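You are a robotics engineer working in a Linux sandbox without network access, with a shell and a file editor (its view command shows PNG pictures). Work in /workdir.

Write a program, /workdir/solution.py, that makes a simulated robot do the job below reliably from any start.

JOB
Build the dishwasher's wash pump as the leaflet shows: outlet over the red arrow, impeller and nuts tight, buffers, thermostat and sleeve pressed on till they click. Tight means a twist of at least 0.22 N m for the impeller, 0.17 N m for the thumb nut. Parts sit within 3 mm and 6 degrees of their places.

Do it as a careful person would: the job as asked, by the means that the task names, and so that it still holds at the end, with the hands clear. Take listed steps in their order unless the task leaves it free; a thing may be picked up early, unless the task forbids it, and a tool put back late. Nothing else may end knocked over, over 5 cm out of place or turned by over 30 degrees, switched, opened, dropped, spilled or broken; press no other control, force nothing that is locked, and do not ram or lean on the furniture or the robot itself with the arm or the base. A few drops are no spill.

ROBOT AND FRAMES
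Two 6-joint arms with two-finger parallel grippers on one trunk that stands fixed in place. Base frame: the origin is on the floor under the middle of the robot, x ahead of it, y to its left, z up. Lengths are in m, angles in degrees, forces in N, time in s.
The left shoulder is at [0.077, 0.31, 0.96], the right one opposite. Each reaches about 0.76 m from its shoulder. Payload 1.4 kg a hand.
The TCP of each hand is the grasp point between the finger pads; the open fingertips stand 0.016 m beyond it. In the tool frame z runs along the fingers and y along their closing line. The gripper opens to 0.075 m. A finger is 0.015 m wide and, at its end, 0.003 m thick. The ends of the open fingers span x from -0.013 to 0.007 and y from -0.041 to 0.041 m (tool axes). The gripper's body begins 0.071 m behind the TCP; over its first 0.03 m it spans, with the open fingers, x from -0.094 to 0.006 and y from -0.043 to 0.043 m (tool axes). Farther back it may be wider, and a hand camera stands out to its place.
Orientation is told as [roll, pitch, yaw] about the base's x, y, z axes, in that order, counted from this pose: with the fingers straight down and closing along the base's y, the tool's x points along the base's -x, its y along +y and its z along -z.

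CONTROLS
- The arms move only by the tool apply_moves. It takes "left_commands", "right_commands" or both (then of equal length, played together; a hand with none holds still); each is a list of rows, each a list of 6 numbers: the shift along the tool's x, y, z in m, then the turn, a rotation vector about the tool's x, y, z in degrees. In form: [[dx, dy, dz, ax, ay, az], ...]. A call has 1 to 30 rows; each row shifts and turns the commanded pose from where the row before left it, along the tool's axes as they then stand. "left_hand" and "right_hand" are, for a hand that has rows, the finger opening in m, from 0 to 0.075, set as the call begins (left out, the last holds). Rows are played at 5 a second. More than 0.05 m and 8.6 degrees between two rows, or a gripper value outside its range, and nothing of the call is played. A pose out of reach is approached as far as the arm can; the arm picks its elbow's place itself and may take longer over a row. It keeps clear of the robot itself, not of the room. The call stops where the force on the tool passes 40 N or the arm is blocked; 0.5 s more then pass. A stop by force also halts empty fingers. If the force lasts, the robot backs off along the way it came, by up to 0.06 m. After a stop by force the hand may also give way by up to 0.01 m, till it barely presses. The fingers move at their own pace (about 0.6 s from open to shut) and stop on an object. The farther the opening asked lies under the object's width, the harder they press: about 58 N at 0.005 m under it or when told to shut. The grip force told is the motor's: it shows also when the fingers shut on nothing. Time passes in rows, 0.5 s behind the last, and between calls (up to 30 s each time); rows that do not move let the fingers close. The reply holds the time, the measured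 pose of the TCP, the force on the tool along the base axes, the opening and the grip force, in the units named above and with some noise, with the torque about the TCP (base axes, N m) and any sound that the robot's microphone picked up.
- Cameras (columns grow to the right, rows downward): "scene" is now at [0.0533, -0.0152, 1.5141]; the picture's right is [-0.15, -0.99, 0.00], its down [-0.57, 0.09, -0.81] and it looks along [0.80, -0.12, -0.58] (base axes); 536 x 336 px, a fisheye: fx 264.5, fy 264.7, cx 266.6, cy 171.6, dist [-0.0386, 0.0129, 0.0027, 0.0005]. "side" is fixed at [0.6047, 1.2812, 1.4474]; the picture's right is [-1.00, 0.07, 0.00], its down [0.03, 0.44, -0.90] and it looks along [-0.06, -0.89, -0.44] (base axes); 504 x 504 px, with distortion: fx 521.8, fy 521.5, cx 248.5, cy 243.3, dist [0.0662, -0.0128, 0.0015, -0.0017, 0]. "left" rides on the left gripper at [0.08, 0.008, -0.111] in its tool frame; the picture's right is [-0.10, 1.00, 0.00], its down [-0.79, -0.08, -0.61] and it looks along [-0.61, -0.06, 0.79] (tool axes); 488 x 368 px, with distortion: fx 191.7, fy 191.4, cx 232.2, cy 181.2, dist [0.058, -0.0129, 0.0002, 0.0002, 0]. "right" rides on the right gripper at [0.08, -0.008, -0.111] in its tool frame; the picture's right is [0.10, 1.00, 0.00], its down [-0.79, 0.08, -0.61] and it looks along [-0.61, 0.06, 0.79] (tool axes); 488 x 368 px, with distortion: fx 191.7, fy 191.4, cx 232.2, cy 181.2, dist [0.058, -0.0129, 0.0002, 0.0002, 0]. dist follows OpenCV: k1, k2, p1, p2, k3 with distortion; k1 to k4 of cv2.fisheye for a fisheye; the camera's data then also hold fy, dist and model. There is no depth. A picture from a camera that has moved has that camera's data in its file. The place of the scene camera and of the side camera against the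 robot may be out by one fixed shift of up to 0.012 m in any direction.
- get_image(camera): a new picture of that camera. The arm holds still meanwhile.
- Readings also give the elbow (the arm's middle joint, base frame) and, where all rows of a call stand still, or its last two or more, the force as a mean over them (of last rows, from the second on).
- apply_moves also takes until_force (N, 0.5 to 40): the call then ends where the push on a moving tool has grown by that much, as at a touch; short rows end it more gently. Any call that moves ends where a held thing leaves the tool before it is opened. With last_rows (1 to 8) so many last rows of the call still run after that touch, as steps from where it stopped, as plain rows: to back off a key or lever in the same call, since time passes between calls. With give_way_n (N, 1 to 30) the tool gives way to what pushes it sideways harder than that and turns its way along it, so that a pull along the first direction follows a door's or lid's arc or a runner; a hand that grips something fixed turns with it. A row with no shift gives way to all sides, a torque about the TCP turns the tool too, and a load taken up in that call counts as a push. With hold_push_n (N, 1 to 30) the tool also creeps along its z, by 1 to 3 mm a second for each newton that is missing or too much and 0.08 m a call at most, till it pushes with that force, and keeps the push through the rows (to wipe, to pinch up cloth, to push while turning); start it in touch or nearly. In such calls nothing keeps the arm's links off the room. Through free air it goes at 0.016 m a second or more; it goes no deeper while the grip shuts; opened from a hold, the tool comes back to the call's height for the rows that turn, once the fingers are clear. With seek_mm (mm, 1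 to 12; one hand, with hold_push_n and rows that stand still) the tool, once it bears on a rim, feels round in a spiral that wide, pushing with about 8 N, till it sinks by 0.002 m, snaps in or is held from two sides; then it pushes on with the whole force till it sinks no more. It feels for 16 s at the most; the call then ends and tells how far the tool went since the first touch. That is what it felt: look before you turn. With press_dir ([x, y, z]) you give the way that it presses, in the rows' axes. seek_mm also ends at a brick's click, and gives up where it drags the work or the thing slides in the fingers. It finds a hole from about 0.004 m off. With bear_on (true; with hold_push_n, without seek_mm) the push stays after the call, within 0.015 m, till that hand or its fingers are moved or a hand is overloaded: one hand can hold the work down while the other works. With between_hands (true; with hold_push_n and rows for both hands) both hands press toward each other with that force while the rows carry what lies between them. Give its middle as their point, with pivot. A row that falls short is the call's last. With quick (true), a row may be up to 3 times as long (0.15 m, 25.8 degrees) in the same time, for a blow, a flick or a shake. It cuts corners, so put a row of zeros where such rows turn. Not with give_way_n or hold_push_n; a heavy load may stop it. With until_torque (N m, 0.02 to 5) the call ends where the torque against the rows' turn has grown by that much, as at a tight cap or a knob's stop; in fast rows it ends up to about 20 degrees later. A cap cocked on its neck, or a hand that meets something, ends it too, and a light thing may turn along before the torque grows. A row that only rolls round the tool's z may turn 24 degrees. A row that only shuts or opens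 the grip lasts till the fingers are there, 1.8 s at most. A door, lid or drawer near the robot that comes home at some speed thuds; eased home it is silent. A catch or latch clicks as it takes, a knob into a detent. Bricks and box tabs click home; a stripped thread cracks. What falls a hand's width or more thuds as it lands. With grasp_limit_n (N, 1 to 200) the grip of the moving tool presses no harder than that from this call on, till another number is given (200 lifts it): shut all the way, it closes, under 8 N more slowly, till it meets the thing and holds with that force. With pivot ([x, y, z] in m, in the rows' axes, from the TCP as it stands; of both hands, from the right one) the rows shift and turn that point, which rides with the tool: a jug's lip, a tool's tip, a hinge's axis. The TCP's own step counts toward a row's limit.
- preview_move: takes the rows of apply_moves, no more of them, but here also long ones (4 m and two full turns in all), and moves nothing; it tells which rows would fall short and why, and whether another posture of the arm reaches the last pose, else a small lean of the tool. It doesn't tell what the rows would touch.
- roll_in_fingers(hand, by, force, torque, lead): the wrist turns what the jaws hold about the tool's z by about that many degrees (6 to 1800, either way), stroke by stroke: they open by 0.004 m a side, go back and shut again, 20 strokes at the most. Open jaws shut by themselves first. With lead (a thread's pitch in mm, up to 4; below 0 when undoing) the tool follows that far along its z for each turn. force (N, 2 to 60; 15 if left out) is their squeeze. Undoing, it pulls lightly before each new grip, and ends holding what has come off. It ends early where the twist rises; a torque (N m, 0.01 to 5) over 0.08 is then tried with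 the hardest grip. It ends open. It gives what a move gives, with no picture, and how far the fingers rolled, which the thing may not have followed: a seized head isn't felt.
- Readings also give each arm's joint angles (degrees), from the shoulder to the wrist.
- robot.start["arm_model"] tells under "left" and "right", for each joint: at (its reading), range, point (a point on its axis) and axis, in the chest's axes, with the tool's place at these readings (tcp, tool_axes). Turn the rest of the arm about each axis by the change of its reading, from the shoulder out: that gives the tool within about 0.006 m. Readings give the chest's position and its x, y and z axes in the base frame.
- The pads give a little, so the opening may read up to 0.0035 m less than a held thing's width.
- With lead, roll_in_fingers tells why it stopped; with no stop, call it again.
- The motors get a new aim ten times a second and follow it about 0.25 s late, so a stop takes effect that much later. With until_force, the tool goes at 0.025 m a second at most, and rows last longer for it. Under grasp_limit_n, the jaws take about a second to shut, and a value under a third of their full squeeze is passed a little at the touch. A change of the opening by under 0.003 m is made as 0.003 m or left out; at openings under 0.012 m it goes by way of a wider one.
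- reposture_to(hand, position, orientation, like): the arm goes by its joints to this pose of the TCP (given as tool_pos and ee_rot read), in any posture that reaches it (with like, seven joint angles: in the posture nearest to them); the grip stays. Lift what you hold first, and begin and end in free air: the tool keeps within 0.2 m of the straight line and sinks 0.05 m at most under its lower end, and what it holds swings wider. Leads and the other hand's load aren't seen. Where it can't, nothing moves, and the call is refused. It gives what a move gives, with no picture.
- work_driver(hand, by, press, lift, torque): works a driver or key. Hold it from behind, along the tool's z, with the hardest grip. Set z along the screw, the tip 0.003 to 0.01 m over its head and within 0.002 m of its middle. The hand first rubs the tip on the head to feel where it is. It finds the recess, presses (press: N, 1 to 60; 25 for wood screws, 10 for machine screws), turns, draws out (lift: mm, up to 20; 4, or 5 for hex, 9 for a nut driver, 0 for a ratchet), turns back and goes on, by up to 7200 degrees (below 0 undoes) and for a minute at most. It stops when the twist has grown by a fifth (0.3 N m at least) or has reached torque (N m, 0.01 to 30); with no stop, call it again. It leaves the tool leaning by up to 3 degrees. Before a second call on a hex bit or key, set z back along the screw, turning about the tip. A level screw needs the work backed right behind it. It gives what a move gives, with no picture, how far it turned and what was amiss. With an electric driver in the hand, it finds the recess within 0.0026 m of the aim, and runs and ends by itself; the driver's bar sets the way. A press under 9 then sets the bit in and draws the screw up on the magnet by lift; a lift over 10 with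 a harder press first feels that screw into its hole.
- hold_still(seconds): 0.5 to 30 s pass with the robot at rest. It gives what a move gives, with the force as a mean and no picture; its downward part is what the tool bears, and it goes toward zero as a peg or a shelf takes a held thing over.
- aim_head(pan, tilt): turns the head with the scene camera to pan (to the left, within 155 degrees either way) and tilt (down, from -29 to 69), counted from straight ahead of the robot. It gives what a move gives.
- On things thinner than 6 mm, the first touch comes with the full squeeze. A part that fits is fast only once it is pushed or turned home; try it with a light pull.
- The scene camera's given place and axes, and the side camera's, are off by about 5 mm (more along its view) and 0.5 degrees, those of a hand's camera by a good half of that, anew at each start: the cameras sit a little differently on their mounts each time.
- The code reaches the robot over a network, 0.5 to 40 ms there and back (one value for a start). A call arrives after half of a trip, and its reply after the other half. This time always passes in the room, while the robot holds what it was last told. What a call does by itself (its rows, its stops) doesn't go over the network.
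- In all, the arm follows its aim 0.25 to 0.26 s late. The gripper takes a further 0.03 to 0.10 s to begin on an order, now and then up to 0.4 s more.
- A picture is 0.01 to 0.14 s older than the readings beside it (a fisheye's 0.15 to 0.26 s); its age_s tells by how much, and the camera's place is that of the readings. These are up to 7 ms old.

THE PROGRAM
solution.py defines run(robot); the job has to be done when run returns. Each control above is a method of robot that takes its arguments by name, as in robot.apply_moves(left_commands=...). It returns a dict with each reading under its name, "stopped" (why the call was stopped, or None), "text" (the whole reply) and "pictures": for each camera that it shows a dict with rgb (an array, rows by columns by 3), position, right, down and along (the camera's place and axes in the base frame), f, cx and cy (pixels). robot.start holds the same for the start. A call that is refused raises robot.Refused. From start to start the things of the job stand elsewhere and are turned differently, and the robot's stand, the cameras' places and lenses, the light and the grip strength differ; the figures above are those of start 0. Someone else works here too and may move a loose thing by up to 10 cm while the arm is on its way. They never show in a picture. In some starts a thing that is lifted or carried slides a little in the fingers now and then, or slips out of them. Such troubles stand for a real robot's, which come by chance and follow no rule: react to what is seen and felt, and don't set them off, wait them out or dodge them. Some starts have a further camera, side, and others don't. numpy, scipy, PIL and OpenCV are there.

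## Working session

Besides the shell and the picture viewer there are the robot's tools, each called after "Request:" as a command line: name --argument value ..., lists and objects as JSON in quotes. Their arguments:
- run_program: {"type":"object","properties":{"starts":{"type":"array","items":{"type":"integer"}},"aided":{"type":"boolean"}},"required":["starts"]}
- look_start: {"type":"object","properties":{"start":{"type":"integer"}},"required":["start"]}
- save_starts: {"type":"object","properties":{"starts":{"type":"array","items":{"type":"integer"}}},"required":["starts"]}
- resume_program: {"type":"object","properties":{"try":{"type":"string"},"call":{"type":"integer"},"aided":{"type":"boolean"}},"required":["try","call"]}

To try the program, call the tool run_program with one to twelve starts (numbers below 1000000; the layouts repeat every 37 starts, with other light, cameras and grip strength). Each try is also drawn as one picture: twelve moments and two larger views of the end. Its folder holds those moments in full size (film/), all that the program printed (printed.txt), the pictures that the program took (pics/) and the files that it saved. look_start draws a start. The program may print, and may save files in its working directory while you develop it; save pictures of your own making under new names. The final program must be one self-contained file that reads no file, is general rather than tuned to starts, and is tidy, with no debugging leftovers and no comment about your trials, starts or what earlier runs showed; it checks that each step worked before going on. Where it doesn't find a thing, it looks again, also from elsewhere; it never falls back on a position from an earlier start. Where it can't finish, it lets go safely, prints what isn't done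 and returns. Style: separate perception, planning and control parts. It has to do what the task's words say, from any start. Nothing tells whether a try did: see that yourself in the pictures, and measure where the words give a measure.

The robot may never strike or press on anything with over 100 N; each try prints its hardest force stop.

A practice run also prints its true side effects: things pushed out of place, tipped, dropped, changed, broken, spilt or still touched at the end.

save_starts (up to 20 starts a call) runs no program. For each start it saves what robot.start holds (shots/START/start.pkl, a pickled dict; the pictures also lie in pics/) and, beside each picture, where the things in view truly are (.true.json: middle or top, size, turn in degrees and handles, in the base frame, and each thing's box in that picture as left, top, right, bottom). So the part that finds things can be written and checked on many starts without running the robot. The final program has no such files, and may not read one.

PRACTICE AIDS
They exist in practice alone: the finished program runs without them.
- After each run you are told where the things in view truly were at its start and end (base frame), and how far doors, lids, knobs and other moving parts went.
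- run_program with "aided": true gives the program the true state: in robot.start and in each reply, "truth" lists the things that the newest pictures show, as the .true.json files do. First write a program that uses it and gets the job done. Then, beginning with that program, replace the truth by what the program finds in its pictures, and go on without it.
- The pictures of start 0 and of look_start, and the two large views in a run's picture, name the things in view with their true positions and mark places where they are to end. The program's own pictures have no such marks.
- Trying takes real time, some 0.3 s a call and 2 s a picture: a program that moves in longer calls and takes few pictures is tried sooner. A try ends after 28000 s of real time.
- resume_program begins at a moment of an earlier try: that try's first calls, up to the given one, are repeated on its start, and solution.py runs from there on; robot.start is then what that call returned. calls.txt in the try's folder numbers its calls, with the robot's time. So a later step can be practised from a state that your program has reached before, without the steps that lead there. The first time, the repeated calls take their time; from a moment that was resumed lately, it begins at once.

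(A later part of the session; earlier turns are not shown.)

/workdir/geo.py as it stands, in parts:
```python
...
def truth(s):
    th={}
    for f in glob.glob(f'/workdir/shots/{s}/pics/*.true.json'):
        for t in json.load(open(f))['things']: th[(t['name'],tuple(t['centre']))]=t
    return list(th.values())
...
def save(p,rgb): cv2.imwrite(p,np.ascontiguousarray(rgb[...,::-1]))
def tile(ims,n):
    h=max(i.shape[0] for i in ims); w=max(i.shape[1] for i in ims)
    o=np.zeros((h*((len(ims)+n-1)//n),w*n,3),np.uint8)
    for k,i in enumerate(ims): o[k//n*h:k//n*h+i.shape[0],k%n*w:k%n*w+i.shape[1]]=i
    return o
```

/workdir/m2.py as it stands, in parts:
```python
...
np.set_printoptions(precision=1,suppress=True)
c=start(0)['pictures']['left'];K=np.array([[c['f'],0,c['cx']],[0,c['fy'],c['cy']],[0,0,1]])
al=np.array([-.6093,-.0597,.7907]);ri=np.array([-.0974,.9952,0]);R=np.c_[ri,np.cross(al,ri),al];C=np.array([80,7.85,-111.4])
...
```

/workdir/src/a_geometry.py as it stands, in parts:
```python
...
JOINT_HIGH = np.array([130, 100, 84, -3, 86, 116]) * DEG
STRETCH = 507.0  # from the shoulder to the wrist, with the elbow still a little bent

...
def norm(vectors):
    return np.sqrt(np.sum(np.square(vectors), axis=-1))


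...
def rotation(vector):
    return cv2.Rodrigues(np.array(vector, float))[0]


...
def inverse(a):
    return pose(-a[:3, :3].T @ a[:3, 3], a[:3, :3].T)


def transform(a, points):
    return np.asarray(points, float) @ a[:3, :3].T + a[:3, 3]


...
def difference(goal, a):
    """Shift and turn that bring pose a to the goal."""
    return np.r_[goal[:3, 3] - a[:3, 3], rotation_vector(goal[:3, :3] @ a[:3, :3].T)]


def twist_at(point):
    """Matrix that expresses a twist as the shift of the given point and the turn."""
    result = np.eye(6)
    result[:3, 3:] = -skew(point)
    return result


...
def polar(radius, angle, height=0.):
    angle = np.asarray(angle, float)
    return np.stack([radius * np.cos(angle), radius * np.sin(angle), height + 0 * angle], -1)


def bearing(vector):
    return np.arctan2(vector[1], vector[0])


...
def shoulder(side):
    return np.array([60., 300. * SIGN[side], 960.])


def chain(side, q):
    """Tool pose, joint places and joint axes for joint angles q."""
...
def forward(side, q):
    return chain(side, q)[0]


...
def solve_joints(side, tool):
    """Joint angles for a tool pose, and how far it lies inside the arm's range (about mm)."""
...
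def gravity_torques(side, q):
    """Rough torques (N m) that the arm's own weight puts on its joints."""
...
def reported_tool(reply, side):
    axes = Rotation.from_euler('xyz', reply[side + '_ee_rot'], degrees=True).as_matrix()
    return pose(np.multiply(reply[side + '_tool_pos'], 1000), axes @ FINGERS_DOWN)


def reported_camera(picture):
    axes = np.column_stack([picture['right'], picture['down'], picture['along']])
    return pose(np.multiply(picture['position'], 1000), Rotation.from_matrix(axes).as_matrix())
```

View /workdir/v/a.png

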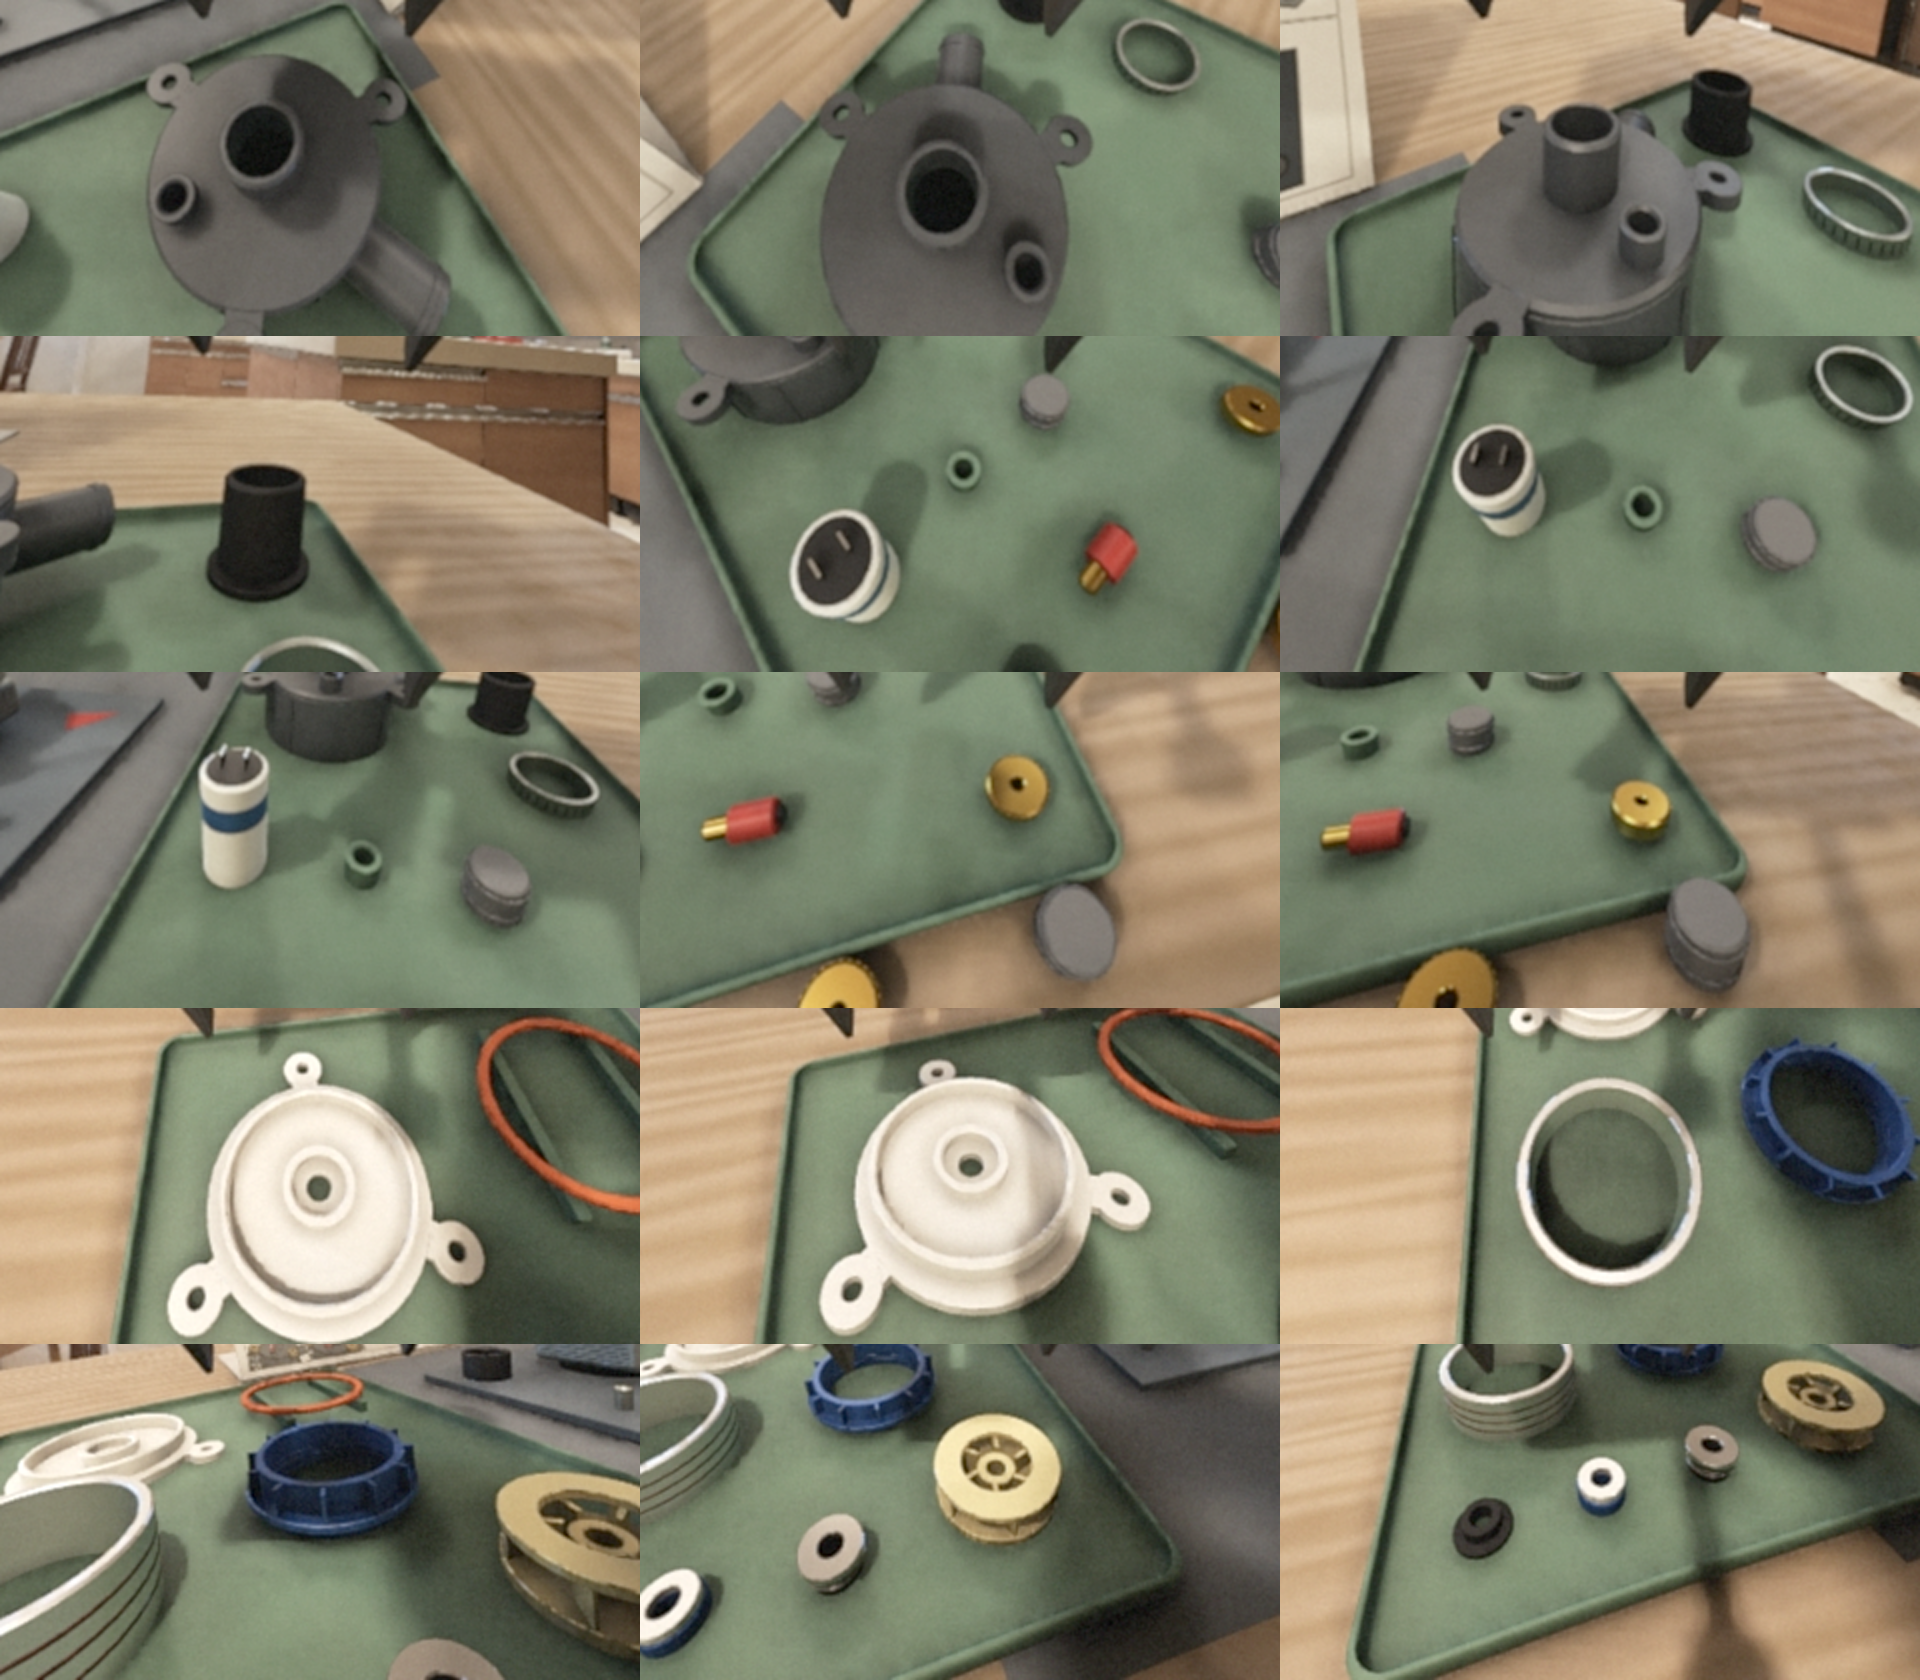

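```bash
cd /workdir/src; cat > b_models.py <<'E'
# =============================================================================================
# Models of the parts, the bench and the gripper
# =============================================================================================

# Edges that the cameras look for: T top outer, t top inner, B bottom outer, S side outline.
Tube = namedtuple('Tube', 'inner outer bottom top edges x y', defaults=('', 0., 0.))
# A line counts only from the side that `facing` points to, if that is given.
Line = namedtuple('Line', 'start end facing', defaults=(None,))


class Shape:
    """A rigid thing made of upright tubes and straight lines, standing on its own z = 0."""

    def __init__(self, tubes, lines=(), folds=0):
        self.tubes, self.lines = list(tubes), list(lines)
        self.folds = folds  # looks alike this many times in a full turn; 0 if it is round
        self.solids = np.array([t[:4] + t[5:] for t in self.tubes], float).reshape(-1, 6)
        self.cloud = self._surface_points()
        self.height = self.cloud[:, 2].max()
        self.radius = norm(self.cloud[:, :2]).max()
        self.middle = Z * self.height / 2

    def _surface_points(self, step=4.):
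        points = []
        for t in self.tubes:
            angles = np.linspace(0, 2 * np.pi, int(2 * np.pi * t.outer / step) + 5, endpoint=False)
            levels = np.linspace(t.top, t.bottom, int((t.top - t.bottom) / (2 * step)) + 2)
            rings = [(t.outer, z) for z in levels]
            rings += [(r, t.top) for r in np.arange(t.inner, t.outer - 1, 2 * step)]
            points += [polar(r, angles, z) + (t.x, t.y, 0) for r, z in rings]
        for line in self.lines:
            count = int(norm(np.subtract(line.end, line.start)) / step) + 2
            points.append(np.linspace(line.start, line.end, count))
        return np.concatenate(points)

    def edges(self, eye, step):
        """Points and tangents along the edges as seen from the eye, `step` radians apart."""
        points, tangents = [np.empty((0, 3))], [np.empty((0, 3))]

        def add_line(start, end):
            start, along = np.array(start, float), np.subtract(end, start)
            sight = start + along / 2 - eye
            count = int(np.clip(norm(np.cross(along, sight)) / (sight @ sight) / step, 1, 60))
            points.append(start + np.outer((np.arange(count) + .5) / count, along))
            tangents.append(np.tile(along / norm(along), (count, 1)))

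        for t in self.tubes:
            centre = np.array([t.x, t.y, 0.])
            for mark, radius, z in (('T', t.outer, t.top), ('t', t.inner, t.top),
                                    ('B', t.outer, t.bottom)):
                if mark in t.edges:
                    count = np.clip(5.5 * radius / norm(centre + Z * z - eye) / step, 8, 120)
                    angles = np.linspace(0, 2 * np.pi, int(count), endpoint=False)
                    points.append(polar(radius, angles, z) + centre)
                    tangents.append(polar(1, angles + np.pi / 2))
            if 'S' in t.edges and norm((eye - centre)[:2]) > t.outer:
                spread = np.arccos(t.outer / norm((eye - centre)[:2]))
                for foot in polar(t.outer, bearing(eye - centre) + np.array([-spread, spread])):
                    add_line(centre + foot + Z * t.bottom, centre + foot + Z * t.top)
        for line in self.lines:
            if line.facing is None or (eye - line.start) @ line.facing > 0:
                add_line(line.start, line.end)
        return np.concatenate(points), np.concatenate(tangents)

    def hides(self, points, eye, skin=.3):
        """Which of the points does this shape hide from the eye?"""
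        inner, outer, bottom, top, x, y = self.solids.T
        ray = eye - points
        rise = np.where(abs(ray[:, 2:]) < 1e-6, 1e-6, ray[:, 2:])
        low, high = (bottom + skin - points[:, 2:]) / rise, (top - skin - points[:, 2:]) / rise
        enter, leave = np.maximum(np.minimum(low, high), 0), np.minimum(np.maximum(low, high), 1)
        dx, dy = points[:, :1] - x, points[:, 1:2] - y
        a = ray[:, :1] ** 2 + ray[:, 1:2] ** 2 + 1e-9
        b, c = dx * ray[:, :1] + dy * ray[:, 1:2], dx ** 2 + dy ** 2
        nearest, first, last = ((a * s + 2 * b) * s + c for s in
                                (np.minimum(np.maximum(-b / a, enter), leave), enter, leave))
        bore = np.where(inner > 0, (inner + skin) ** 2, -1)
        return np.any((leave > enter) & (nearest < (outer - skin) ** 2)
                      & (np.maximum(first, last) > bore), axis=1)


class Hull:
    """A convex piece of the gripper."""

    def __init__(self, corners):
        self.corners = np.array(corners, float)
        planes = np.unique(ConvexHull(self.corners).equations.round(5), axis=0)
        self.normals, self.offsets = planes[:, :3], planes[:, 3]

    def distance(self, points):
        return np.max(points @ self.normals.T + self.offsets, axis=1)

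    def hides(self, points, eye, skin):
        start = points @ self.normals.T + self.offsets - skin
        end = self.normals @ eye + self.offsets - skin
        crossing = start / np.where(abs(start - end) < 1e-9, 1e-9, start - end)
        enter = np.max(np.where(start > 0, np.where(end < 0, crossing, 2), 0), axis=1)
        leave = np.min(np.where((start <= 0) & (end > 0), crossing, 1), axis=1)
        return enter < leave


def box(xs, ys, zs):
    return Hull(list(itertools.product(xs, ys, zs)))


def slab_outline(xs, ys, bottom, top, corner):
    """The outline of a flat rectangular thing: the foot of near sides, the top of far ones."""
    sides = [((x, ys[0] + corner), (x, ys[1] - corner), X * s) for x, s in zip(xs, (-1, 1))]
    sides += [((xs[0] + corner, y), (xs[1] - corner, y), Y * s) for y, s in zip(ys, (-1, 1))]
    return [Line((*a, z), (*b, z), outward * s) for a, b, outward in sides
            for z, s in ((bottom, 1), (top, -1))]


TABLE_HEIGHT = 740.
TRAY_FLOOR, TRAY_RIM = 4., 10.7
TRAYS = {'left': ((-164., 151.), (162., 419.)), 'right': ((-164., 151.), (-420., -162.))}
TABLE_FRONT, TABLE_SIDE, LEAFLET_FOOT = -205., 570., 165.
BENCH = Shape([Tube(4, 7, TRAY_FLOOR, 14, '', -52, -253)],
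              [line for xs, ys in TRAYS.values() for line in slab_outline(xs, ys, 0, TRAY_RIM, 12)])

STUDS = [tuple(p[:2]) for p in polar(56., np.array([0, 120, 240]) * DEG)]
PINS = [(-52., -85.), (-52., 85.)]
CUP, SOCKET = (40., 81.), (-33.7, 0.)
ARROW = [(46.5, -56.7, 8.3), (53.3, -91.8, 8.3), (26.5, -68.3, 8.3)]
BASE_HALF = (80., 110.)

SHAPES = {
    'motor': Shape(
        [Tube(38.1, 45.1, 48, 62, 'TtS'), Tube(0, 43, 8, 51), Tube(0, 3.85, 51, 103, 'TS'),
         Tube(15, 17, 8.3, 30, 'TtBS', *CUP)]
        + [Tube(0, 3.5, 8.3, 20.7, 'TBS', *pin) for pin in PINS]
        + [Tube(0, 9.5, 47.6, 51.6, 'T', *stud) for stud in STUDS]
        + [Tube(0, 2.45, 51.6, 128, 'TBS', *stud) for stud in STUDS],
        slab_outline((-80, 80), (-110, 110), 0, 8.3, 4)
        + [Line(ARROW[k - 1], ARROW[k]) for k in range(3)], folds=1),
    'buffer': Shape([Tube(0, 10, 0, 16, 'TBS')]),
    'capacitor': Shape([Tube(0, 14, 0, 52, 'TBS'), Tube(0, 11.6, 51.9, 52, 'T'),
                        Tube(0, 4, 52, 60)]),
    'slinger': Shape([Tube(4.5, 12, 0, 2, 'TB'), Tube(4.5, 7.7, 2, 9, 'Tt')]),
    'seal plate': Shape(
        [Tube(5, 46.1, 0, 4.5, 'TtB'), Tube(37, 39.6, 4.5, 14, 'Tt'),
         Tube(11.1, 14.8, 4.5, 10.4, 'Tt')]
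        + [Tube(3.1, 9.5, 0, 4.5, 'TtB', *stud) for stud in STUDS], folds=3),
    'seal seat': Shape([Tube(4.5, 10.5, 0, 7, 'BS'), Tube(4.5, 9.9, 7, 12, 'Tt')]),
    'spring seal': Shape([Tube(4.5, 11.5, 0, 14, 'TtB')]),
    'impeller': Shape([Tube(14.8, 26, 0, 17, 'TtB'), Tube(4, 14.8, 0, 10)]),
    'gasket': Shape([Tube(40.4, 45.5, 1.9, 2.1, 'Tt'), Tube(41.2, 44.7, 0, 4)]),
    'heater tube': Shape([Tube(31.8, 36, 0, 28, 'TtBS')]),
    'guide ring': Shape([Tube(27.8, 36, 0, 3, 'B'), Tube(27.8, 31.1, 3, 20, 'Tt')]),
    'housing': Shape(
        [Tube(0, 45.5, 0, 47.5, 'TBS'), Tube(11.8, 14.4, 47.5, 74, 'TtBS'),
         Tube(4.7, 7.1, 47.5, 62.1, 'TtBS', *SOCKET)]
        + [Tube(3.2, 9.5, 40.8, 47.8, 'TtB', *stud) for stud in STUDS]
        + [Tube(0, 12, 16, 40, '', *polar(r, -60 * DEG)[:2]) for r in (52, 64, 76)], folds=1),
    'nut': Shape([Tube(2.7, 12.5, 5.6, 14, 'TtB'), Tube(2.7, 7, 0, 5.6)]),
    'sleeve': Shape([Tube(15, 23, 0, 4, 'TB'), Tube(15, 17, 4, 40, 'TtS')]),
    'thermostat': Shape([Tube(0, 4, 0, 9, 'BS'), Tube(0, 7, 9, 25, 'TBS'), Tube(0, 5, 25, 27)]),
    'clamp ring': Shape([Tube(19.2, 22, 0, 12, 'TtB')]),
}

FULL_OPENING = 75.
# Cuts through a finger: z, far x, near x, thickness.
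FINGER_CUTS = [(16.5, -7, 6, 1.8), (6, -13, 7, 3.3), (-9, -22, 7, 4.8), (-27, -40, 7, 11),
               (-48, -93, 7, 22), (-71, -93, 7, 22)]
FINGER = [Hull([(x, y, z) for z, far, near, thick in FINGER_CUTS[a:b]
                for x in (far, near) for y in (0, thick)]) for a, b in ((0, 3), (2, 4), (3, 6))]
PALM = [box((-94, 8), (-50, 50), (-86, -61)),
        Hull([p + (-44, 0, 0) for z in (-86, -200) for p in polar(33, np.arange(8) * 45 * DEG, z)])]
CAMERA_MOUNT = [box((-14, 76), (-16, 16), (-130, -113)), box((72, 110), (-22, 22), (-135, -100))]
# The outline of the open fingers as the left hand's own camera sees it.
FINGER_OUTLINES = [
    [(2, 37.5, 16), (-3.3, 37.5, 16.5), (-19.3, 37.5, 4.6), (-33.4, 37.5, -16.9)],
    [(6.5, 39.7, 11.4), (6.5, 42.7, -8.5), (6.5, 45.6, -19.5), (6.5, 52.3, -36.3)],
    [(4, -37.5, 14), (-1.6, -37.5, 12.6), (-25.2, -37.5, -14.5)],
    [(6.5, -39.8, 9.1), (6.5, -43.3, -15.2), (6.5, -54, -40.8)]]


def finger_outline(side):
    mirror = np.array([1, SIGN[side], 1])
    return Shape([], [Line(mirror * a, mirror * b) for outline in FINGER_OUTLINES
                      for a, b in zip(outline, outline[1:])])


def gripper_pieces(opening, with_camera=True):
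    """The gripper's hulls, each with the pose that takes tool coordinates into its own."""
    fingers = [(hull, pose(-Y * opening / 2, np.diag([1, s, 1])))
               for s in (1, -1) for hull in FINGER]
    return fingers + [(hull, pose()) for hull in PALM + CAMERA_MOUNT * with_camera]


E
cat > c_world.py <<'E'
# =============================================================================================
# Perception: one Kalman filter holds the arms' errors and the poses of all things
# =============================================================================================

def spread(across, up, tilt, turn):
    """Standard deviations of a pose, from mm and degrees."""
    return np.array([across, across, up, tilt * DEG, tilt * DEG, turn * DEG])


class Node:
    """A frame whose pose within its parent is estimated; a thing, if it has a shape."""

    def __init__(self, world, name, parent, local, deviation, shape=None):
        self.name, self.parent, self.local, self.shape = name, parent, local, shape
        self.slots = world.reserve(deviation)

    def locate(self, state, known):
        """The pose in the room, and how its twist depends on the state."""
        if self not in known:
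            above, slope = (self.parent.locate(state, known) if self.parent
                            else (pose(), np.zeros((6, len(state)))))
            here, slope = above @ self.corrected(state), slope.copy()
            slope[:, self.slots] += twist_at(-here[:3, 3]) @ np.kron(np.eye(2), above[:3, :3])
            known[self] = here, slope
        return known[self]

    def corrected(self, state):
        error = state[self.slots]
        return pose(self.local[:3, 3] + error[:3], rotation(error[3:]) @ self.local[:3, :3])


class Hand:
    """The true tool frame: the joint readings plus offsets, sag, backlash and a wandering rest."""

    SLACK = np.array([.12, .08, .08, .15, .15, .15]) * DEG

    def __init__(self, world, side, trunk):
        self.side, self.parent = side, None
        self.mounting = Node(world, 'shoulder', trunk, pose(shoulder(side)), spread(2, 2, .4, .1))
        self.offset = world.reserve(np.array([1, 1, 1.2, 2.5, 2.5, 2.5]) * DEG)
        self.sag = world.reserve(np.array([.001, .05, .06, .3, .3, .1]) * DEG,
                                 np.array([0, .07, .07, .4, .4, .2]) * DEG)
        self.backlash = world.reserve(np.array([.08, .04, .04, .08, .08, .08]) * DEG,
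                                      np.array([-.15, -.02, 0, -.05, -.1, -.1]) * DEG)
        self.slack = world.reserve(self.SLACK)
        self.q, self.sense, self.load = np.zeros(6), np.zeros(6), np.zeros(6)
        self.opening = FULL_OPENING

    def bend(self, state, q):
        """True joint angles less the readings."""
        return (state[self.offset] + state[self.sag] * (gravity_torques(self.side, q) + self.load)
                + state[self.backlash] * self.sense + state[self.slack])

    def base(self, state, known):
        above, slope = self.mounting.locate(state, known)
        return above @ pose(-shoulder(self.side)), slope

    def locate(self, state, known):
        if self not in known:
            base, slope = self.base(state, known)
            tool, places, axes = chain(self.side, self.q + self.bend(state, self.q))
            axes, slope = axes @ base[:3, :3].T, slope.copy()
            joints = np.vstack([np.cross(transform(base, places), axes).T, axes.T])
            torques = gravity_torques(self.side, self.q) + self.load
            for slots, factor in ((self.offset, 1), (self.sag, torques),
                                  (self.backlash, self.sense), (self.slack, 1)):
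                slope[:, slots] += joints * factor
            known[self] = base @ tool, slope
        return known[self]


class World:
    """What is known about the robot and the things, with its uncertainty."""

    def __init__(self, start):
        self.state, self.covariance, self.known = np.zeros(0), np.zeros((0, 0)), {}
        self.trunk = Node(self, 'trunk', None, pose(Z * 960), spread(1, 4, .7, 1.5))
        self.floor = Node(self, 'floor', self.trunk, pose(-Z * 960), spread(0, 0, 0, 0))
        self.hands = {side: Hand(self, side, self.floor) for side in SIGN}
        self.cameras = {'scene': Node(self, 'scene', self.floor, pose(), spread(8, 8, .7, .7))}
        for side, hand in self.hands.items():
            mount = inverse(reported_tool(start, side)) @ reported_camera(start['pictures'][side])
            self.cameras[side] = Node(self, side, hand, mount, spread(2.2, 2.2, .3, .3))
        self.bench, self.things = None, []

    def reserve(self, deviation, mean=0.):
        first, count = len(self.state), len(deviation)
        self.state = np.r_[self.state, np.zeros(count) + mean]
        self.covariance = np.pad(self.covariance, (0, count))
        self.covariance[first:, first:] = np.diag(np.square(deviation))
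        self.known = {}
        return slice(first, first + count)

    def pose(self, node):
        return node.locate(self.state, self.known)[0]

    def place(self, node):
        return self.pose(node)[:3, 3]

    def relative(self, node, base):
        return inverse(self.pose(base)) @ self.pose(node)

    def doubt(self, node, base):
        """Standard deviation (mm) of a node's place relative to another, in the worst direction."""
        slope = node.locate(self.state, self.known)[1] - base.locate(self.state, self.known)[1]
        slope = twist_at(self.place(node))[:3] @ slope
        return np.sqrt(np.linalg.eigvalsh(slope @ self.covariance @ slope.T)[-1])

    def family(self, node):
        return [node] + [thing for thing in self.things if thing.parent is node]

    def snapshot(self):
        return (self.state.copy(), self.covariance.copy(),
                [(thing, thing.parent, thing.local) for thing in self.things])

    def restore(self, snapshot):
        self.state, self.covariance, self.known = snapshot[0].copy(), snapshot[1].copy(), {}
        for thing, parent, local in snapshot[2]:
            thing.parent, thing.local = parent, local

    def correct(self, state, covariance):
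        self.state, self.covariance, self.known = state, (covariance + covariance.T) / 2, {}
        for thing in self.things:
            thing.local = thing.corrected(state)
            state[thing.slots] = 0

    def put(self, node, parent, local, deviation):
        """Forgets what was known of a node's pose and gives it this one."""
        node.parent, node.local, self.known = parent, local, {}
        self.state[node.slots] = 0
        self.covariance[node.slots] = self.covariance[:, node.slots] = 0
        self.loosen(node, deviation)

    def loosen(self, node, deviation):
        self.covariance[node.slots, node.slots] += np.diag(np.square(deviation))

    def attach(self, node, parent):
        """From now on the node rides with another parent."""
        here, slope = node.locate(self.state, self.known)
        above, parent_slope = parent.locate(self.state, self.known)
        change = np.eye(len(self.state))
        change[node.slots] = (np.kron(np.eye(2), above[:3, :3].T) @ twist_at(here[:3, 3])
                              @ (slope - parent_slope))
        node.parent, node.local = parent, inverse(above) @ here
        self.state[node.slots] = 0
        self.correct(self.state, change @ self.covariance @ change.T)

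    def measure(self, rows, misses, deviation):
        """Kalman update with linear measurements: rows @ change of state = misses."""
        shared = self.covariance @ rows.T
        gain = shared @ np.linalg.inv(rows @ shared + np.diag(np.square(deviation)))
        self.correct(self.state + gain @ misses, self.covariance - gain @ shared.T)

    def constrain(self, node, base, goal, axes, deviation):
        """Uses contact: in the chosen axes of the base, the node has the goal's pose."""
        above = self.pose(base)
        slope = node.locate(self.state, self.known)[1] - base.locate(self.state, self.known)[1]
        slope = np.kron(np.eye(2), above[:3, :3].T) @ twist_at(self.place(node)) @ slope
        self.measure(slope[axes], difference(goal, self.relative(node, base))[axes], deviation)

    def joints_moved(self, side, q, sense, opening):
        """Takes new joint readings; the farther an arm moves, the less its slack is known."""
        hand = self.hands[side]
        step = np.maximum(abs(q - hand.q) - .15 * DEG, 0)
        kept = np.exp(-step.sum() / .5 - .05 * (step > 0) - .15 * abs(sense - hand.sense))
        hand.q, hand.sense, hand.opening, self.known = q, sense, opening, {}
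        self.state[hand.slack] *= kept
        self.covariance[hand.slack] *= kept[:, None]
        self.covariance[:, hand.slack] *= kept
        self.covariance[hand.slack, hand.slack] += np.diag((1 - kept ** 2) * Hand.SLACK ** 2)

    def arm_frame(self, side):
        return self.hands[side].base(self.state, self.known)[0]

    def joints_for(self, side, tool, near=None):
        """The readings at which a hand truly has this pose, and the margin to the arm's limits."""
        local = inverse(self.arm_frame(side)) @ tool
        q, margin = solve_joints(side, local)
        q = q - self.hands[side].bend(self.state, q if near is None else near)
        return q, min(margin + 3, solve_joints(side, forward(side, q))[1])

    def tool_at(self, side, q):
        return self.arm_frame(side) @ forward(side, q + self.hands[side].bend(self.state, q))

    def support_height(self, points):
        """Height of the surface under points given in the bench's frame."""
        x, y = points[..., 0], points[..., 1]
        on_tray = sum((xs[0] < x) & (x < xs[1]) & (ys[0] < y) & (y < ys[1])
                      for xs, ys in TRAYS.values())
        return TRAY_FLOOR * on_tray


E
cat > d_vision.py <<'E'
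# =============================================================================================
# Perception: fitting the models to pictures
# =============================================================================================

EDGE_SPACING = 2.5  # pixels between sample points
EDGE_CONTRAST = 9.  # colour step per pixel at which an edge counts half
DIRECTIONS = 8
SEEN = .42  # least quality of a fit that is believed
Samples = namedtuple('Samples', 'thing points tangents')


class View:
    """A picture with its lens, prepared for edge search."""

    def __init__(self, picture, camera):
        self.camera, self.rgb = camera, picture['rgb'].astype(np.float32)
        self.focal = np.array([picture['f'], picture.get('fy', picture['f'])])
        self.centre = np.array([picture['cx'], picture['cy']])
        self.fisheye = picture.get('model') == 'fisheye'
        self.lens = picture.get('dist', np.zeros(5))
        self.size = np.array(self.rgb.shape[1::-1])
        self.responses = {}

    def project(self, points):
        """Pixels of points given in the camera's frame."""
        x, y, z = np.moveaxis(points, -1, 0)
        k = self.lens
        if self.fisheye:
            r = np.hypot(x, y) + 1e-9
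            angle = np.arctan2(r, z)
            scale = angle * np.polyval([k[3], k[2], k[1], k[0], 1], angle ** 2) / r
            return np.stack([x * scale, y * scale], -1) * self.focal + self.centre
        a, b = x / np.maximum(z, 1), y / np.maximum(z, 1)
        r2 = np.minimum(a * a + b * b, 4)
        scale = np.polyval([k[4], k[1], k[0], 1], r2) + 2 * k[2] * b + 2 * k[3] * a
        plane = np.stack([a * scale + k[3] * r2, b * scale + k[2] * r2], -1)
        return plane * self.focal + self.centre

    def contains(self, pixels, border=4):
        return np.all((pixels > border) & (pixels < self.size - 1 - border), axis=-1)

    def read(self, image, pixels, blend=cv2.INTER_LINEAR):
        return cv2.remap(image, pixels.astype(np.float32), None, blend,
                         borderMode=cv2.BORDER_REPLICATE)

    def response(self, blur):
        """How much each pixel looks like an edge, for each direction of its normal."""
        if blur not in self.responses and blur:
            kernel = np.ones((int(blur) * 2 - 1,) * 2, np.uint8)
            self.responses[blur] = np.array([
                cv2.GaussianBlur(cv2.dilate(layer, kernel), (0, 0), blur * .6)
                for layer in self.response(0)])
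        elif blur not in self.responses:
            du, dv = (cv2.Sobel(self.rgb, cv2.CV_32F, a, 1 - a) / 8 for a in (1, 0))
            angles = np.arange(DIRECTIONS) * np.pi / DIRECTIONS
            steps = np.array([norm(du * np.float32(np.cos(a)) + dv * np.float32(np.sin(a)))
                              for a in angles])
            steps = np.maximum(steps - np.roll(steps, DIRECTIONS // 2, axis=0), 0)
            around = cv2.GaussianBlur(steps.max(axis=0), (0, 0), 2.5)
            self.responses[0] = steps / (steps + EDGE_CONTRAST * .6 + around * .6)
        return self.responses[blur]

    def edge_score(self, pixels, normals, blur):
        """Summed edge response for each of several placings of the same sample points."""
        layer = np.round(bearing(normals.T) / np.pi * DIRECTIONS).astype(int) % DIRECTIONS
        pixels = np.clip(pixels, 0, self.size - 1) + np.outer(layer * self.size[1], (0, 1))
        return self.read(self.response(blur).reshape(-1, self.size[0]), pixels).sum(axis=1)

    def nearest_edges(self, pixels, normals, width):
        """Distance along each normal to the likeliest edge, and how far to trust it."""
        reach = int(2 * width + 1) + .5
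        steps = np.arange(-reach, reach + .1, .5)
        across = pixels[:, None] + steps[:, None] * normals[:, None]
        along = (normals[:, ::-1] * (1, -1))[:, None]
        profile = sum(self.read(self.rgb, across + s * along, cv2.INTER_CUBIC) for s in (-1, 0, 1))
        slope = norm(profile[:, 2:] - profile[:, :-2]) / 3
        before, here, after, steps = slope[:, :-2], slope[:, 1:-1], slope[:, 2:], steps[2:-2]
        merit = ((here >= before) & (here > after)) * here / (here + 2 * EDGE_CONTRAST)
        merit = merit * np.exp(-.5 * (steps / width) ** 2)
        best = np.arange(len(pixels)), merit.argmax(axis=1)
        a, b, c = before[best], here[best], after[best]
        offsets = steps[best[1]] + .5 * np.clip(.5 * (a - c) / (a - 2 * b + c - 1e-9), -1, 1)
        strength = (merit[best] > 0) * b ** 2 / (b ** 2 + EDGE_CONTRAST ** 2)
        return offsets, strength / (1 + (offsets / (.8 * width)) ** 2) ** 2


class Fitter:
    """Moves the world's estimate till the models' edges lie on those of one picture."""

    def __init__(self, world, view):
        self.world, self.view = world, view
        self.random = np.random.default_rng(0)

    def hidden(self, points, eye, only=None):
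        """Which of the points (in the room) are behind a thing or a gripper?"""
        world = self.world
        result = np.zeros(len(points), bool)
        centre = points.mean(axis=0)
        sight, extent = centre - eye, norm(points - centre).max()
        for thing in only or world.things:
            if thing.parent is not None:
                local = inverse(world.pose(thing))
                middle = transform(world.pose(thing), thing.shape.middle) - eye
                miss = norm(middle - sight * np.clip(middle @ sight / (sight @ sight), 0, 1))
                if miss < extent + np.hypot(thing.shape.radius, thing.shape.height / 2):
                    result |= thing.shape.hides(transform(local, points), transform(local, eye))
        for hand in world.hands.values():
            tool = inverse(world.pose(hand))
            own = self.view.camera.parent is hand
            for hull, shift in gripper_pieces(hand.opening, with_camera=not own):
                local = shift @ tool
                result |= hull.hides(transform(local, points), transform(local, eye), .8)
        return result

    def sample(self, things):
        """The edge points of these things that should be in the picture."""
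        world, view = self.world, self.view
        eye, found = world.place(view.camera), []
        for thing in things:
            here = world.pose(thing)
            points, tangents = thing.shape.edges(transform(inverse(here), eye),
                                                 EDGE_SPACING / view.focal[0])
            seen = transform(world.relative(thing, view.camera), points)
            keep = view.contains(view.project(seen)) & (seen[:, 2] > .45 * norm(seen))
            if keep.any() and len(thing.shape.tubes):
                keep[keep] = ~self.hidden(transform(here, points[keep]), eye)
            if keep.sum() >= 8:
                found.append(Samples(thing, points[keep], tangents[keep]))
        return found

    def linearise(self, samples, state):
        """Pixels and normals of the samples, and their change with each thing's own twist."""
        known, result = {}, []
        camera, camera_slope = self.view.camera.locate(state, known)
        for thing, points, tangents in samples:
            here, slope = thing.locate(state, known)
            points = transform(here, points)
            centre = points.mean(axis=0)
            seen = transform(inverse(camera), points)
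            pixels, *shifted = self.view.project(seen + np.r_[[0 * X], camera[:3, :3] * .1][:, None])
            flow = np.stack(shifted, -1) * 10 - pixels[..., None] * 10
            along = np.einsum('nij,nj->ni', flow, tangents @ here[:3, :3].T)
            normals = along[:, ::-1] * (-1, 1) / (norm(along)[:, None] + 1e-9)
            flow = np.concatenate([flow, np.cross((points - centre)[:, None], flow)], axis=2)
            result.append((pixels, normals, flow, twist_at(centre) @ (slope - camera_slope),
                           self.model_error(points - centre, centre - camera[:3, 3])))
        return result

    def model_error(self, offsets, sight):
        """Covariance of the twist by which even a perfect fit of a thing may be off."""
        pixel = norm(sight) / self.view.focal[0]
        size, direction = np.sqrt(np.mean(norm(offsets) ** 2)), sight / norm(sight)
        depth = (.08 + .08 * pixel) / size * norm(sight)
        error = np.diag(np.repeat([(.05 + .1 * pixel) ** 2, ((.1 + .15 * pixel) / size) ** 2], 3))
        error[:3, :3] += np.outer(direction, direction) * depth ** 2
        return error

    def search(self, samples):
        """The likeliest state within the uncertainty, found without gradients."""
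        world, view = self.world, self.view
        pixels, normals, flows, slopes, _ = zip(*self.linearise(samples, world.state))
        slope = np.vstack(slopes)
        shared = world.covariance @ slope.T
        values, vectors = np.linalg.eigh(slope @ shared)
        values, vectors = values[values > 1e-12], vectors[:, values > 1e-12]
        root = vectors * np.sqrt(values)
        flow = np.concatenate([f @ root[6 * k:6 * k + 6] for k, f in enumerate(flows)])
        every = max(1, len(flow) // 250)
        pixels, normals = np.concatenate(pixels)[::every], np.concatenate(normals)[::every]
        flow = flow[::every].reshape(2 * len(pixels), -1)
        _, sizes, modes = np.linalg.svd(flow, full_matrices=False)
        sizes = sizes / np.sqrt(len(pixels))
        if sizes[0] < .6:
            return world.state
        modes, sizes = modes[sizes > .3][:8], sizes[sizes > .3][:8]
        flow = (flow @ modes.T).T.astype(np.float32)

        def best_of(tries, blur, count):
            moved = pixels + (tries.astype(np.float32) @ flow).reshape(len(tries), -1, 2)
            score = view.edge_score(moved, normals, blur) * every - .5 * norm(tries) ** 2
            return tries[np.argsort(-score)[:count]]

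        blur = next((b for b in (1, 2, 3) if np.prod(np.maximum(2.5 * sizes / b, 1)) < 3000), 5)
        count = int(np.clip(np.prod(np.maximum(3 * sizes / blur, 1)), 60, 5000))
        tries = self.random.normal(size=(count, len(sizes))) * np.minimum(sizes / blur, 1.25)
        tries = best_of(np.r_[tries, 0 * tries[:1]], blur, 16)
        for blur, step in [(b, b) for b in (5, 3, 3, 2, 2, 1, 1) if b <= blur] + [(0, .6), (0, .35)]:
            noise = self.random.normal(size=(len(tries), 20, len(sizes)))
            noise[:, 0] = 0
            near = tries[:, None] + noise * np.minimum(.7 * step / sizes, .7)
            tries = best_of(near.reshape(-1, len(sizes)), blur, 12)
        return world.state + shared @ (vectors / np.sqrt(values)) @ (tries[0] @ modes)

    def fit(self, things):
        """Updates the world; returns the quality (0 to 1) of each thing that is in view."""
        world = self.world
        samples = self.sample(things)
        if not samples:
            return {}
        prior, state = world.state, self.search(samples)
        if state is not prior:
            world.state, world.known = state, {}
            samples = self.sample(things) or samples
            world.state, world.known = prior, {}
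        for width in (1.6, 1.3, 1.1, 1., 1.):
            size = 6 * len(samples)
            information, pull, slopes, quality = np.zeros((size, size)), np.zeros(size), [], {}
            for k, (pixels, normals, flow, slope, error) in enumerate(self.linearise(samples, state)):
                offsets, weights = self.view.nearest_edges(pixels, normals, width)
                quality[samples[k].thing] = weights.mean()
                weights *= np.clip((weights.mean() - SEEN) / .12 + .7, 0, 1) / .4 ** 2
                rows = np.einsum('ni,nij->nj', normals, flow)
                block, own = rows.T @ (rows * weights[:, None]), slice(6 * k, 6 * k + 6)
                damping = np.linalg.inv(np.eye(6) + block @ error)
                information[own, own] = damping @ block
                pull[own] = damping @ rows.T @ (weights * offsets)
                slopes.append(slope)
            slope = np.vstack(slopes)
            shared = world.covariance @ slope.T
            gain = shared @ np.linalg.inv(np.eye(size) + information @ slope @ shared)
            state = prior + gain @ (pull + information @ slope @ (state - prior))
        world.correct(state, world.covariance - gain @ information @ shared.T)
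        return quality


E
cd ..; python - <<'E'
from geo import *
for s in range(37):
    th=truth(s);m=[t for t in th if t['name']=='wash motor'][0]
    print(s,m['centre'][:2],m['yaw'],[(t['name'],t['tilt'],t['foot_top_z'][0],round(t['centre'][0]-m['centre'][0],3),round(t['centre'][1]-m['centre'][1],3)) for t in th if t['tilt']>2 and 'thermo' not in t['name'] or t['foot_top_z'][0]<.739 or('thermo' in t['name'] and abs(t['tilt']-90)>3)])
E
```

```text
0 [0.52, 0.07] -90.0 []
1 [0.42, -0.08] -90.0 []
2 [0.47, -0.03] -90.0 []
3 [0.57, 0.07] -90.0 []
4 [0.52, -0.03] -90.0 []
5 [0.52, 0.02] -90.0 []
6 [0.47, -0.08] -90.0 []
7 [0.52, 0.12] -90.0 []
8 [0.52, 0.02] -90.0 [('thermostat', 0, 0.745, -0.052, -0.26)]
9 [0.57, 0.07] -90.0 []
10 [0.471, -0.036] -90.0 []
11 [0.52, -0.03] -90.0 []
12 [0.52, 0.07] -90.0 []
13 [0.52, 0.02] -90.0 []
14 [0.474, -0.054] -91.0 []
15 [0.57, -0.08] -90.0 []
16 [0.524, 0.003] -91.0 []
17 [0.57, 0.07] -90.0 []
18 [0.52, 0.07] -90.0 []
19 [0.57, -0.03] -90.0 []
20 [0.574, 0.056] -92.0 []
21 [0.47, -0.03] -90.0 []
22 [0.523, 0.108] -91.0 [('thumb nut', 7, 0.744, -0.168, -0.26)]
23 [0.524, 0.057] -92.0 []
24 [0.52, 0.07] -90.0 []
25 [0.52, 0.07] -90.0 []
26 [0.47, -0.03] -90.0 []
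27 [0.52, 0.02] -90.0 []
28 [0.52, 0.12] -90.0 []
29 [0.574, 0.063] -87.0 []
30 [0.52, 0.02] -90.0 []
31 [0.47, -0.03] -90.0 [('thumb nut', 40, 0.733, -0.186, -0.244)]
32 [0.52, 0.02] -90.0 []
33 [0.57, 0.12] -90.0 []
34 [0.57, 0.07] -90.0 []
35 [0.52, 0.12] -90.0 []
36 [0.42, -0.08] -90.0 []
```

```bash
cd /workdir; sed -i 's/-52, -253/-52, -260/' src/b_models.py; cat > lib.py <<'E'
import glob,pickle,json,sys,time
for _f in sorted(glob.glob('/workdir/src/[a-y]_*.py')): exec(compile(open(_f).read(),_f,'exec'))
np.set_printoptions(precision=2,suppress=True,linewidth=200)
from geo import start,truth,save,tile,loadpic
def overlay(world,view,things,box=None,f=3,gamma=.7,flip=True,dots=True):
    im=(255*(view.rgb/255)**gamma).astype(np.uint8);W,H=view.size
    F=Fitter(world,view);S=F.sample(things);px=np.concatenate([l[0] for l in F.linearise(S,world.state)]) if S else np.zeros((0,2))
    if flip: im=im[::-1,::-1];px=np.array([W-1,H-1])-px
    if box is None: box=(0,0,W,H)
    x0,y0,x1,y1=box;im=cv2.resize(np.ascontiguousarray(im[y0:y1,x0:x1]),None,fx=f,fy=f,interpolation=cv2.INTER_CUBIC)
    if dots:
        for u in (px-[x0,y0]+.5)*f-.5: cv2.circle(im,(int(u[0]*16),int(u[1]*16)),int(5*f+2),(255,0,255),-1,cv2.LINE_AA,4)
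    return im
E
cat > fing.py <<'E'
from lib import *
import lib
O=[[(0,37.9,16.5),(-7,37.3,16),(-13,37.5,6),(-22,37.8,-9),(-40,38,-27)],
   [(6.5,39.2,15),(6.5,42.7,-8.5),(6.5,45.6,-19.5),(6.5,52.3,-36.3)],
   [(3,-37.6,16.5),(-7,-37.6,16),(-13,-37.5,6),(-22,-37.5,-9),(-40,-38,-27)],
   [(6.5,-39.2,15),(6.5,-42,-8.5),(6.5,-45.6,-19.5),(6.5,-52.3,-36.3)],
   [(5,2,-61),(5,20,-61)],[(6,-3,-71),(6,-20,-71)]]
O=[np.array(o,float) for o in O];AX=[1,1,1,1,2,2]
def shape(side,O): 
    m=np.array([1,SIGN[side],1]);return Shape([],[Line(m*a,m*b) for o in O for a,b in zip(o,o[1:])])
data=[]
for s in range(40):
    st=start(s)
    for side in SIGN: data.append((st,side))
for it in range(5):
    idx=[(i,j) for i,o in enumerate(O) for j in range(len(o))];n=len(idx);H=np.eye(n)*.05;b=np.zeros(n);M=[];ims=[];Q=[]
    for st,side in data:
        w=World(st);fn=Node(w,'f',w.hands[side],pose(),np.zeros(6),shape(side,O));v=View(st['pictures'][side],w.cameras[side]);F=Fitter(w,v)
        q=F.fit([fn])[fn];Q.append(q);x=w.state[w.cameras[side].slots];M.append(x*(1,SIGN[side],1,SIGN[side]/DEG,1/DEG,SIGN[side]/DEG))
        if len(ims)<12: ims.append(overlay(w,v,[fn],(100,60,440,230),2,.5))
        S=F.sample([fn]);px,nr,fl,sl,_=F.linearise(S,w.state)[0];d,wt=v.nearest_edges(px,nr,1.5 if it<2 else 1.)
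        P=S[0].points*(1,SIGN[side],1);J=np.zeros((len(P),n));R=w.pose(fn)[:3,:3]
        for k,(i,j) in enumerate(idx):
            for j2 in (j-1,j+1):
                if 0<=j2<len(O[i]):
                    e=O[i][j2]-O[i][j];t=(P-O[i][j])@e/(e@e);on=(norm(P-O[i][j]-t[:,None]*e)<1e-6)&(t>0)&(t<1)
                    J[on,k]+=((1-t)*np.einsum('ni,nij,j->n',nr,fl[:,:,:3],R[:,AX[i]]*(SIGN[side] if AX[i]==1 else 1)))[on]
        A=np.einsum('ni,nij->nj',nr,fl)@sl[:,w.cameras[side].slots];JJ=np.c_[J,A];HH=JJ.T@(JJ*wt[:,None])*4;bb=JJ.T@(wt*d)*4
        pr=1/spread(2.2,2.2,.3,.3)**2;HH[n:,n:]+=np.diag(pr);bb[n:]-=pr*x
        K=HH[:n,n:]@np.linalg.inv(HH[n:,n:]);H+=HH[:n,:n]-K@HH[n:,:n];b+=bb[:n]-K@bb[n:]
    dx=np.linalg.solve(H,b)
    for (i,j),e in zip(idx,dx): O[i][j,AX[i]]+=e
    print(np.mean(Q),np.sort(Q)[:5],np.mean(M,0),np.std(M,0),abs(dx).max())
print([[tuple(map(float,p.round(2))) for p in o] for o in O]);print(np.sqrt(np.diag(w.covariance)[w.cameras[side].slots]))
save('v/a.png',tile(ims,3))
E
time python fing.py
```

```text
0.4879232433891779 [0.08 0.1  0.15 0.16 0.18] [-1.67 -0.18 -0.48  0.    0.08  0.07] [2.17 1.51 2.26 0.08 0.13 0.09] 1.4080609849526537
0.6298658868241553 [0.17 0.17 0.34 0.35 0.35] [-0.82 -0.07 -0.26 -0.02 -0.07  0.01] [2.28 1.59 2.47 0.14 0.16 0.09] 0.41736449550653776
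0.6226763629694736 [0.35 0.37 0.37 0.37 0.39] [-0.55 -0.11  0.19 -0.04 -0.11 -0.01] [2.43 1.62 2.54 0.15 0.18 0.09] 0.45727498842730574
0.5902112207188793 [0.36 0.37 0.39 0.4  0.4 ] [-0.11 -0.1   0.5  -0.04 -0.16 -0.01] [2.42 1.61 2.72 0.14 0.21 0.09] 0.5221088521227566
0.596130720026905 [0.44 0.45 0.46 0.47 0.47] [ 0.27 -0.08  0.74 -0.02 -0.18 -0.01] [2.45 1.6  2.72 0.12 0.21 0.09] 0.5916636803330457
[[(0.0, 38.23, 16.5), (-7.0, 38.47, 16.0), (-13.0, 37.93, 6.0), (-22.0, 37.74, -9.0), (-40.0, 39.22, -27.0)], [(6.5, 40.6, 15.0), (6.5, 44.66, -8.5), (6.5, 48.4, -19.5), (6.5, 55.6, -36.3)], [(3.0, -37.65, 16.5), (-7.0, -37.84, 16.0), (-13.0, -37.18, 6.0), (-22.0, -36.63, -9.0), (-40.0, -38.23, -27.0)], [(6.5, -39.88, 15.0), (6.5, -43.94, -8.5), (6.5, -47.72, -19.5), (6.5, -54.81, -36.3)], [(5.0, 2.0, -61.01), (5.0, 20.0, -61.09)], [(6.0, -3.0, -71.34), (6.0, -20.0, -71.23)]]
[0.45 0.7  0.4  0.   0.   0.  ]
real	0m19.692s
user	0m37.121s
sys	0m1.608s
```

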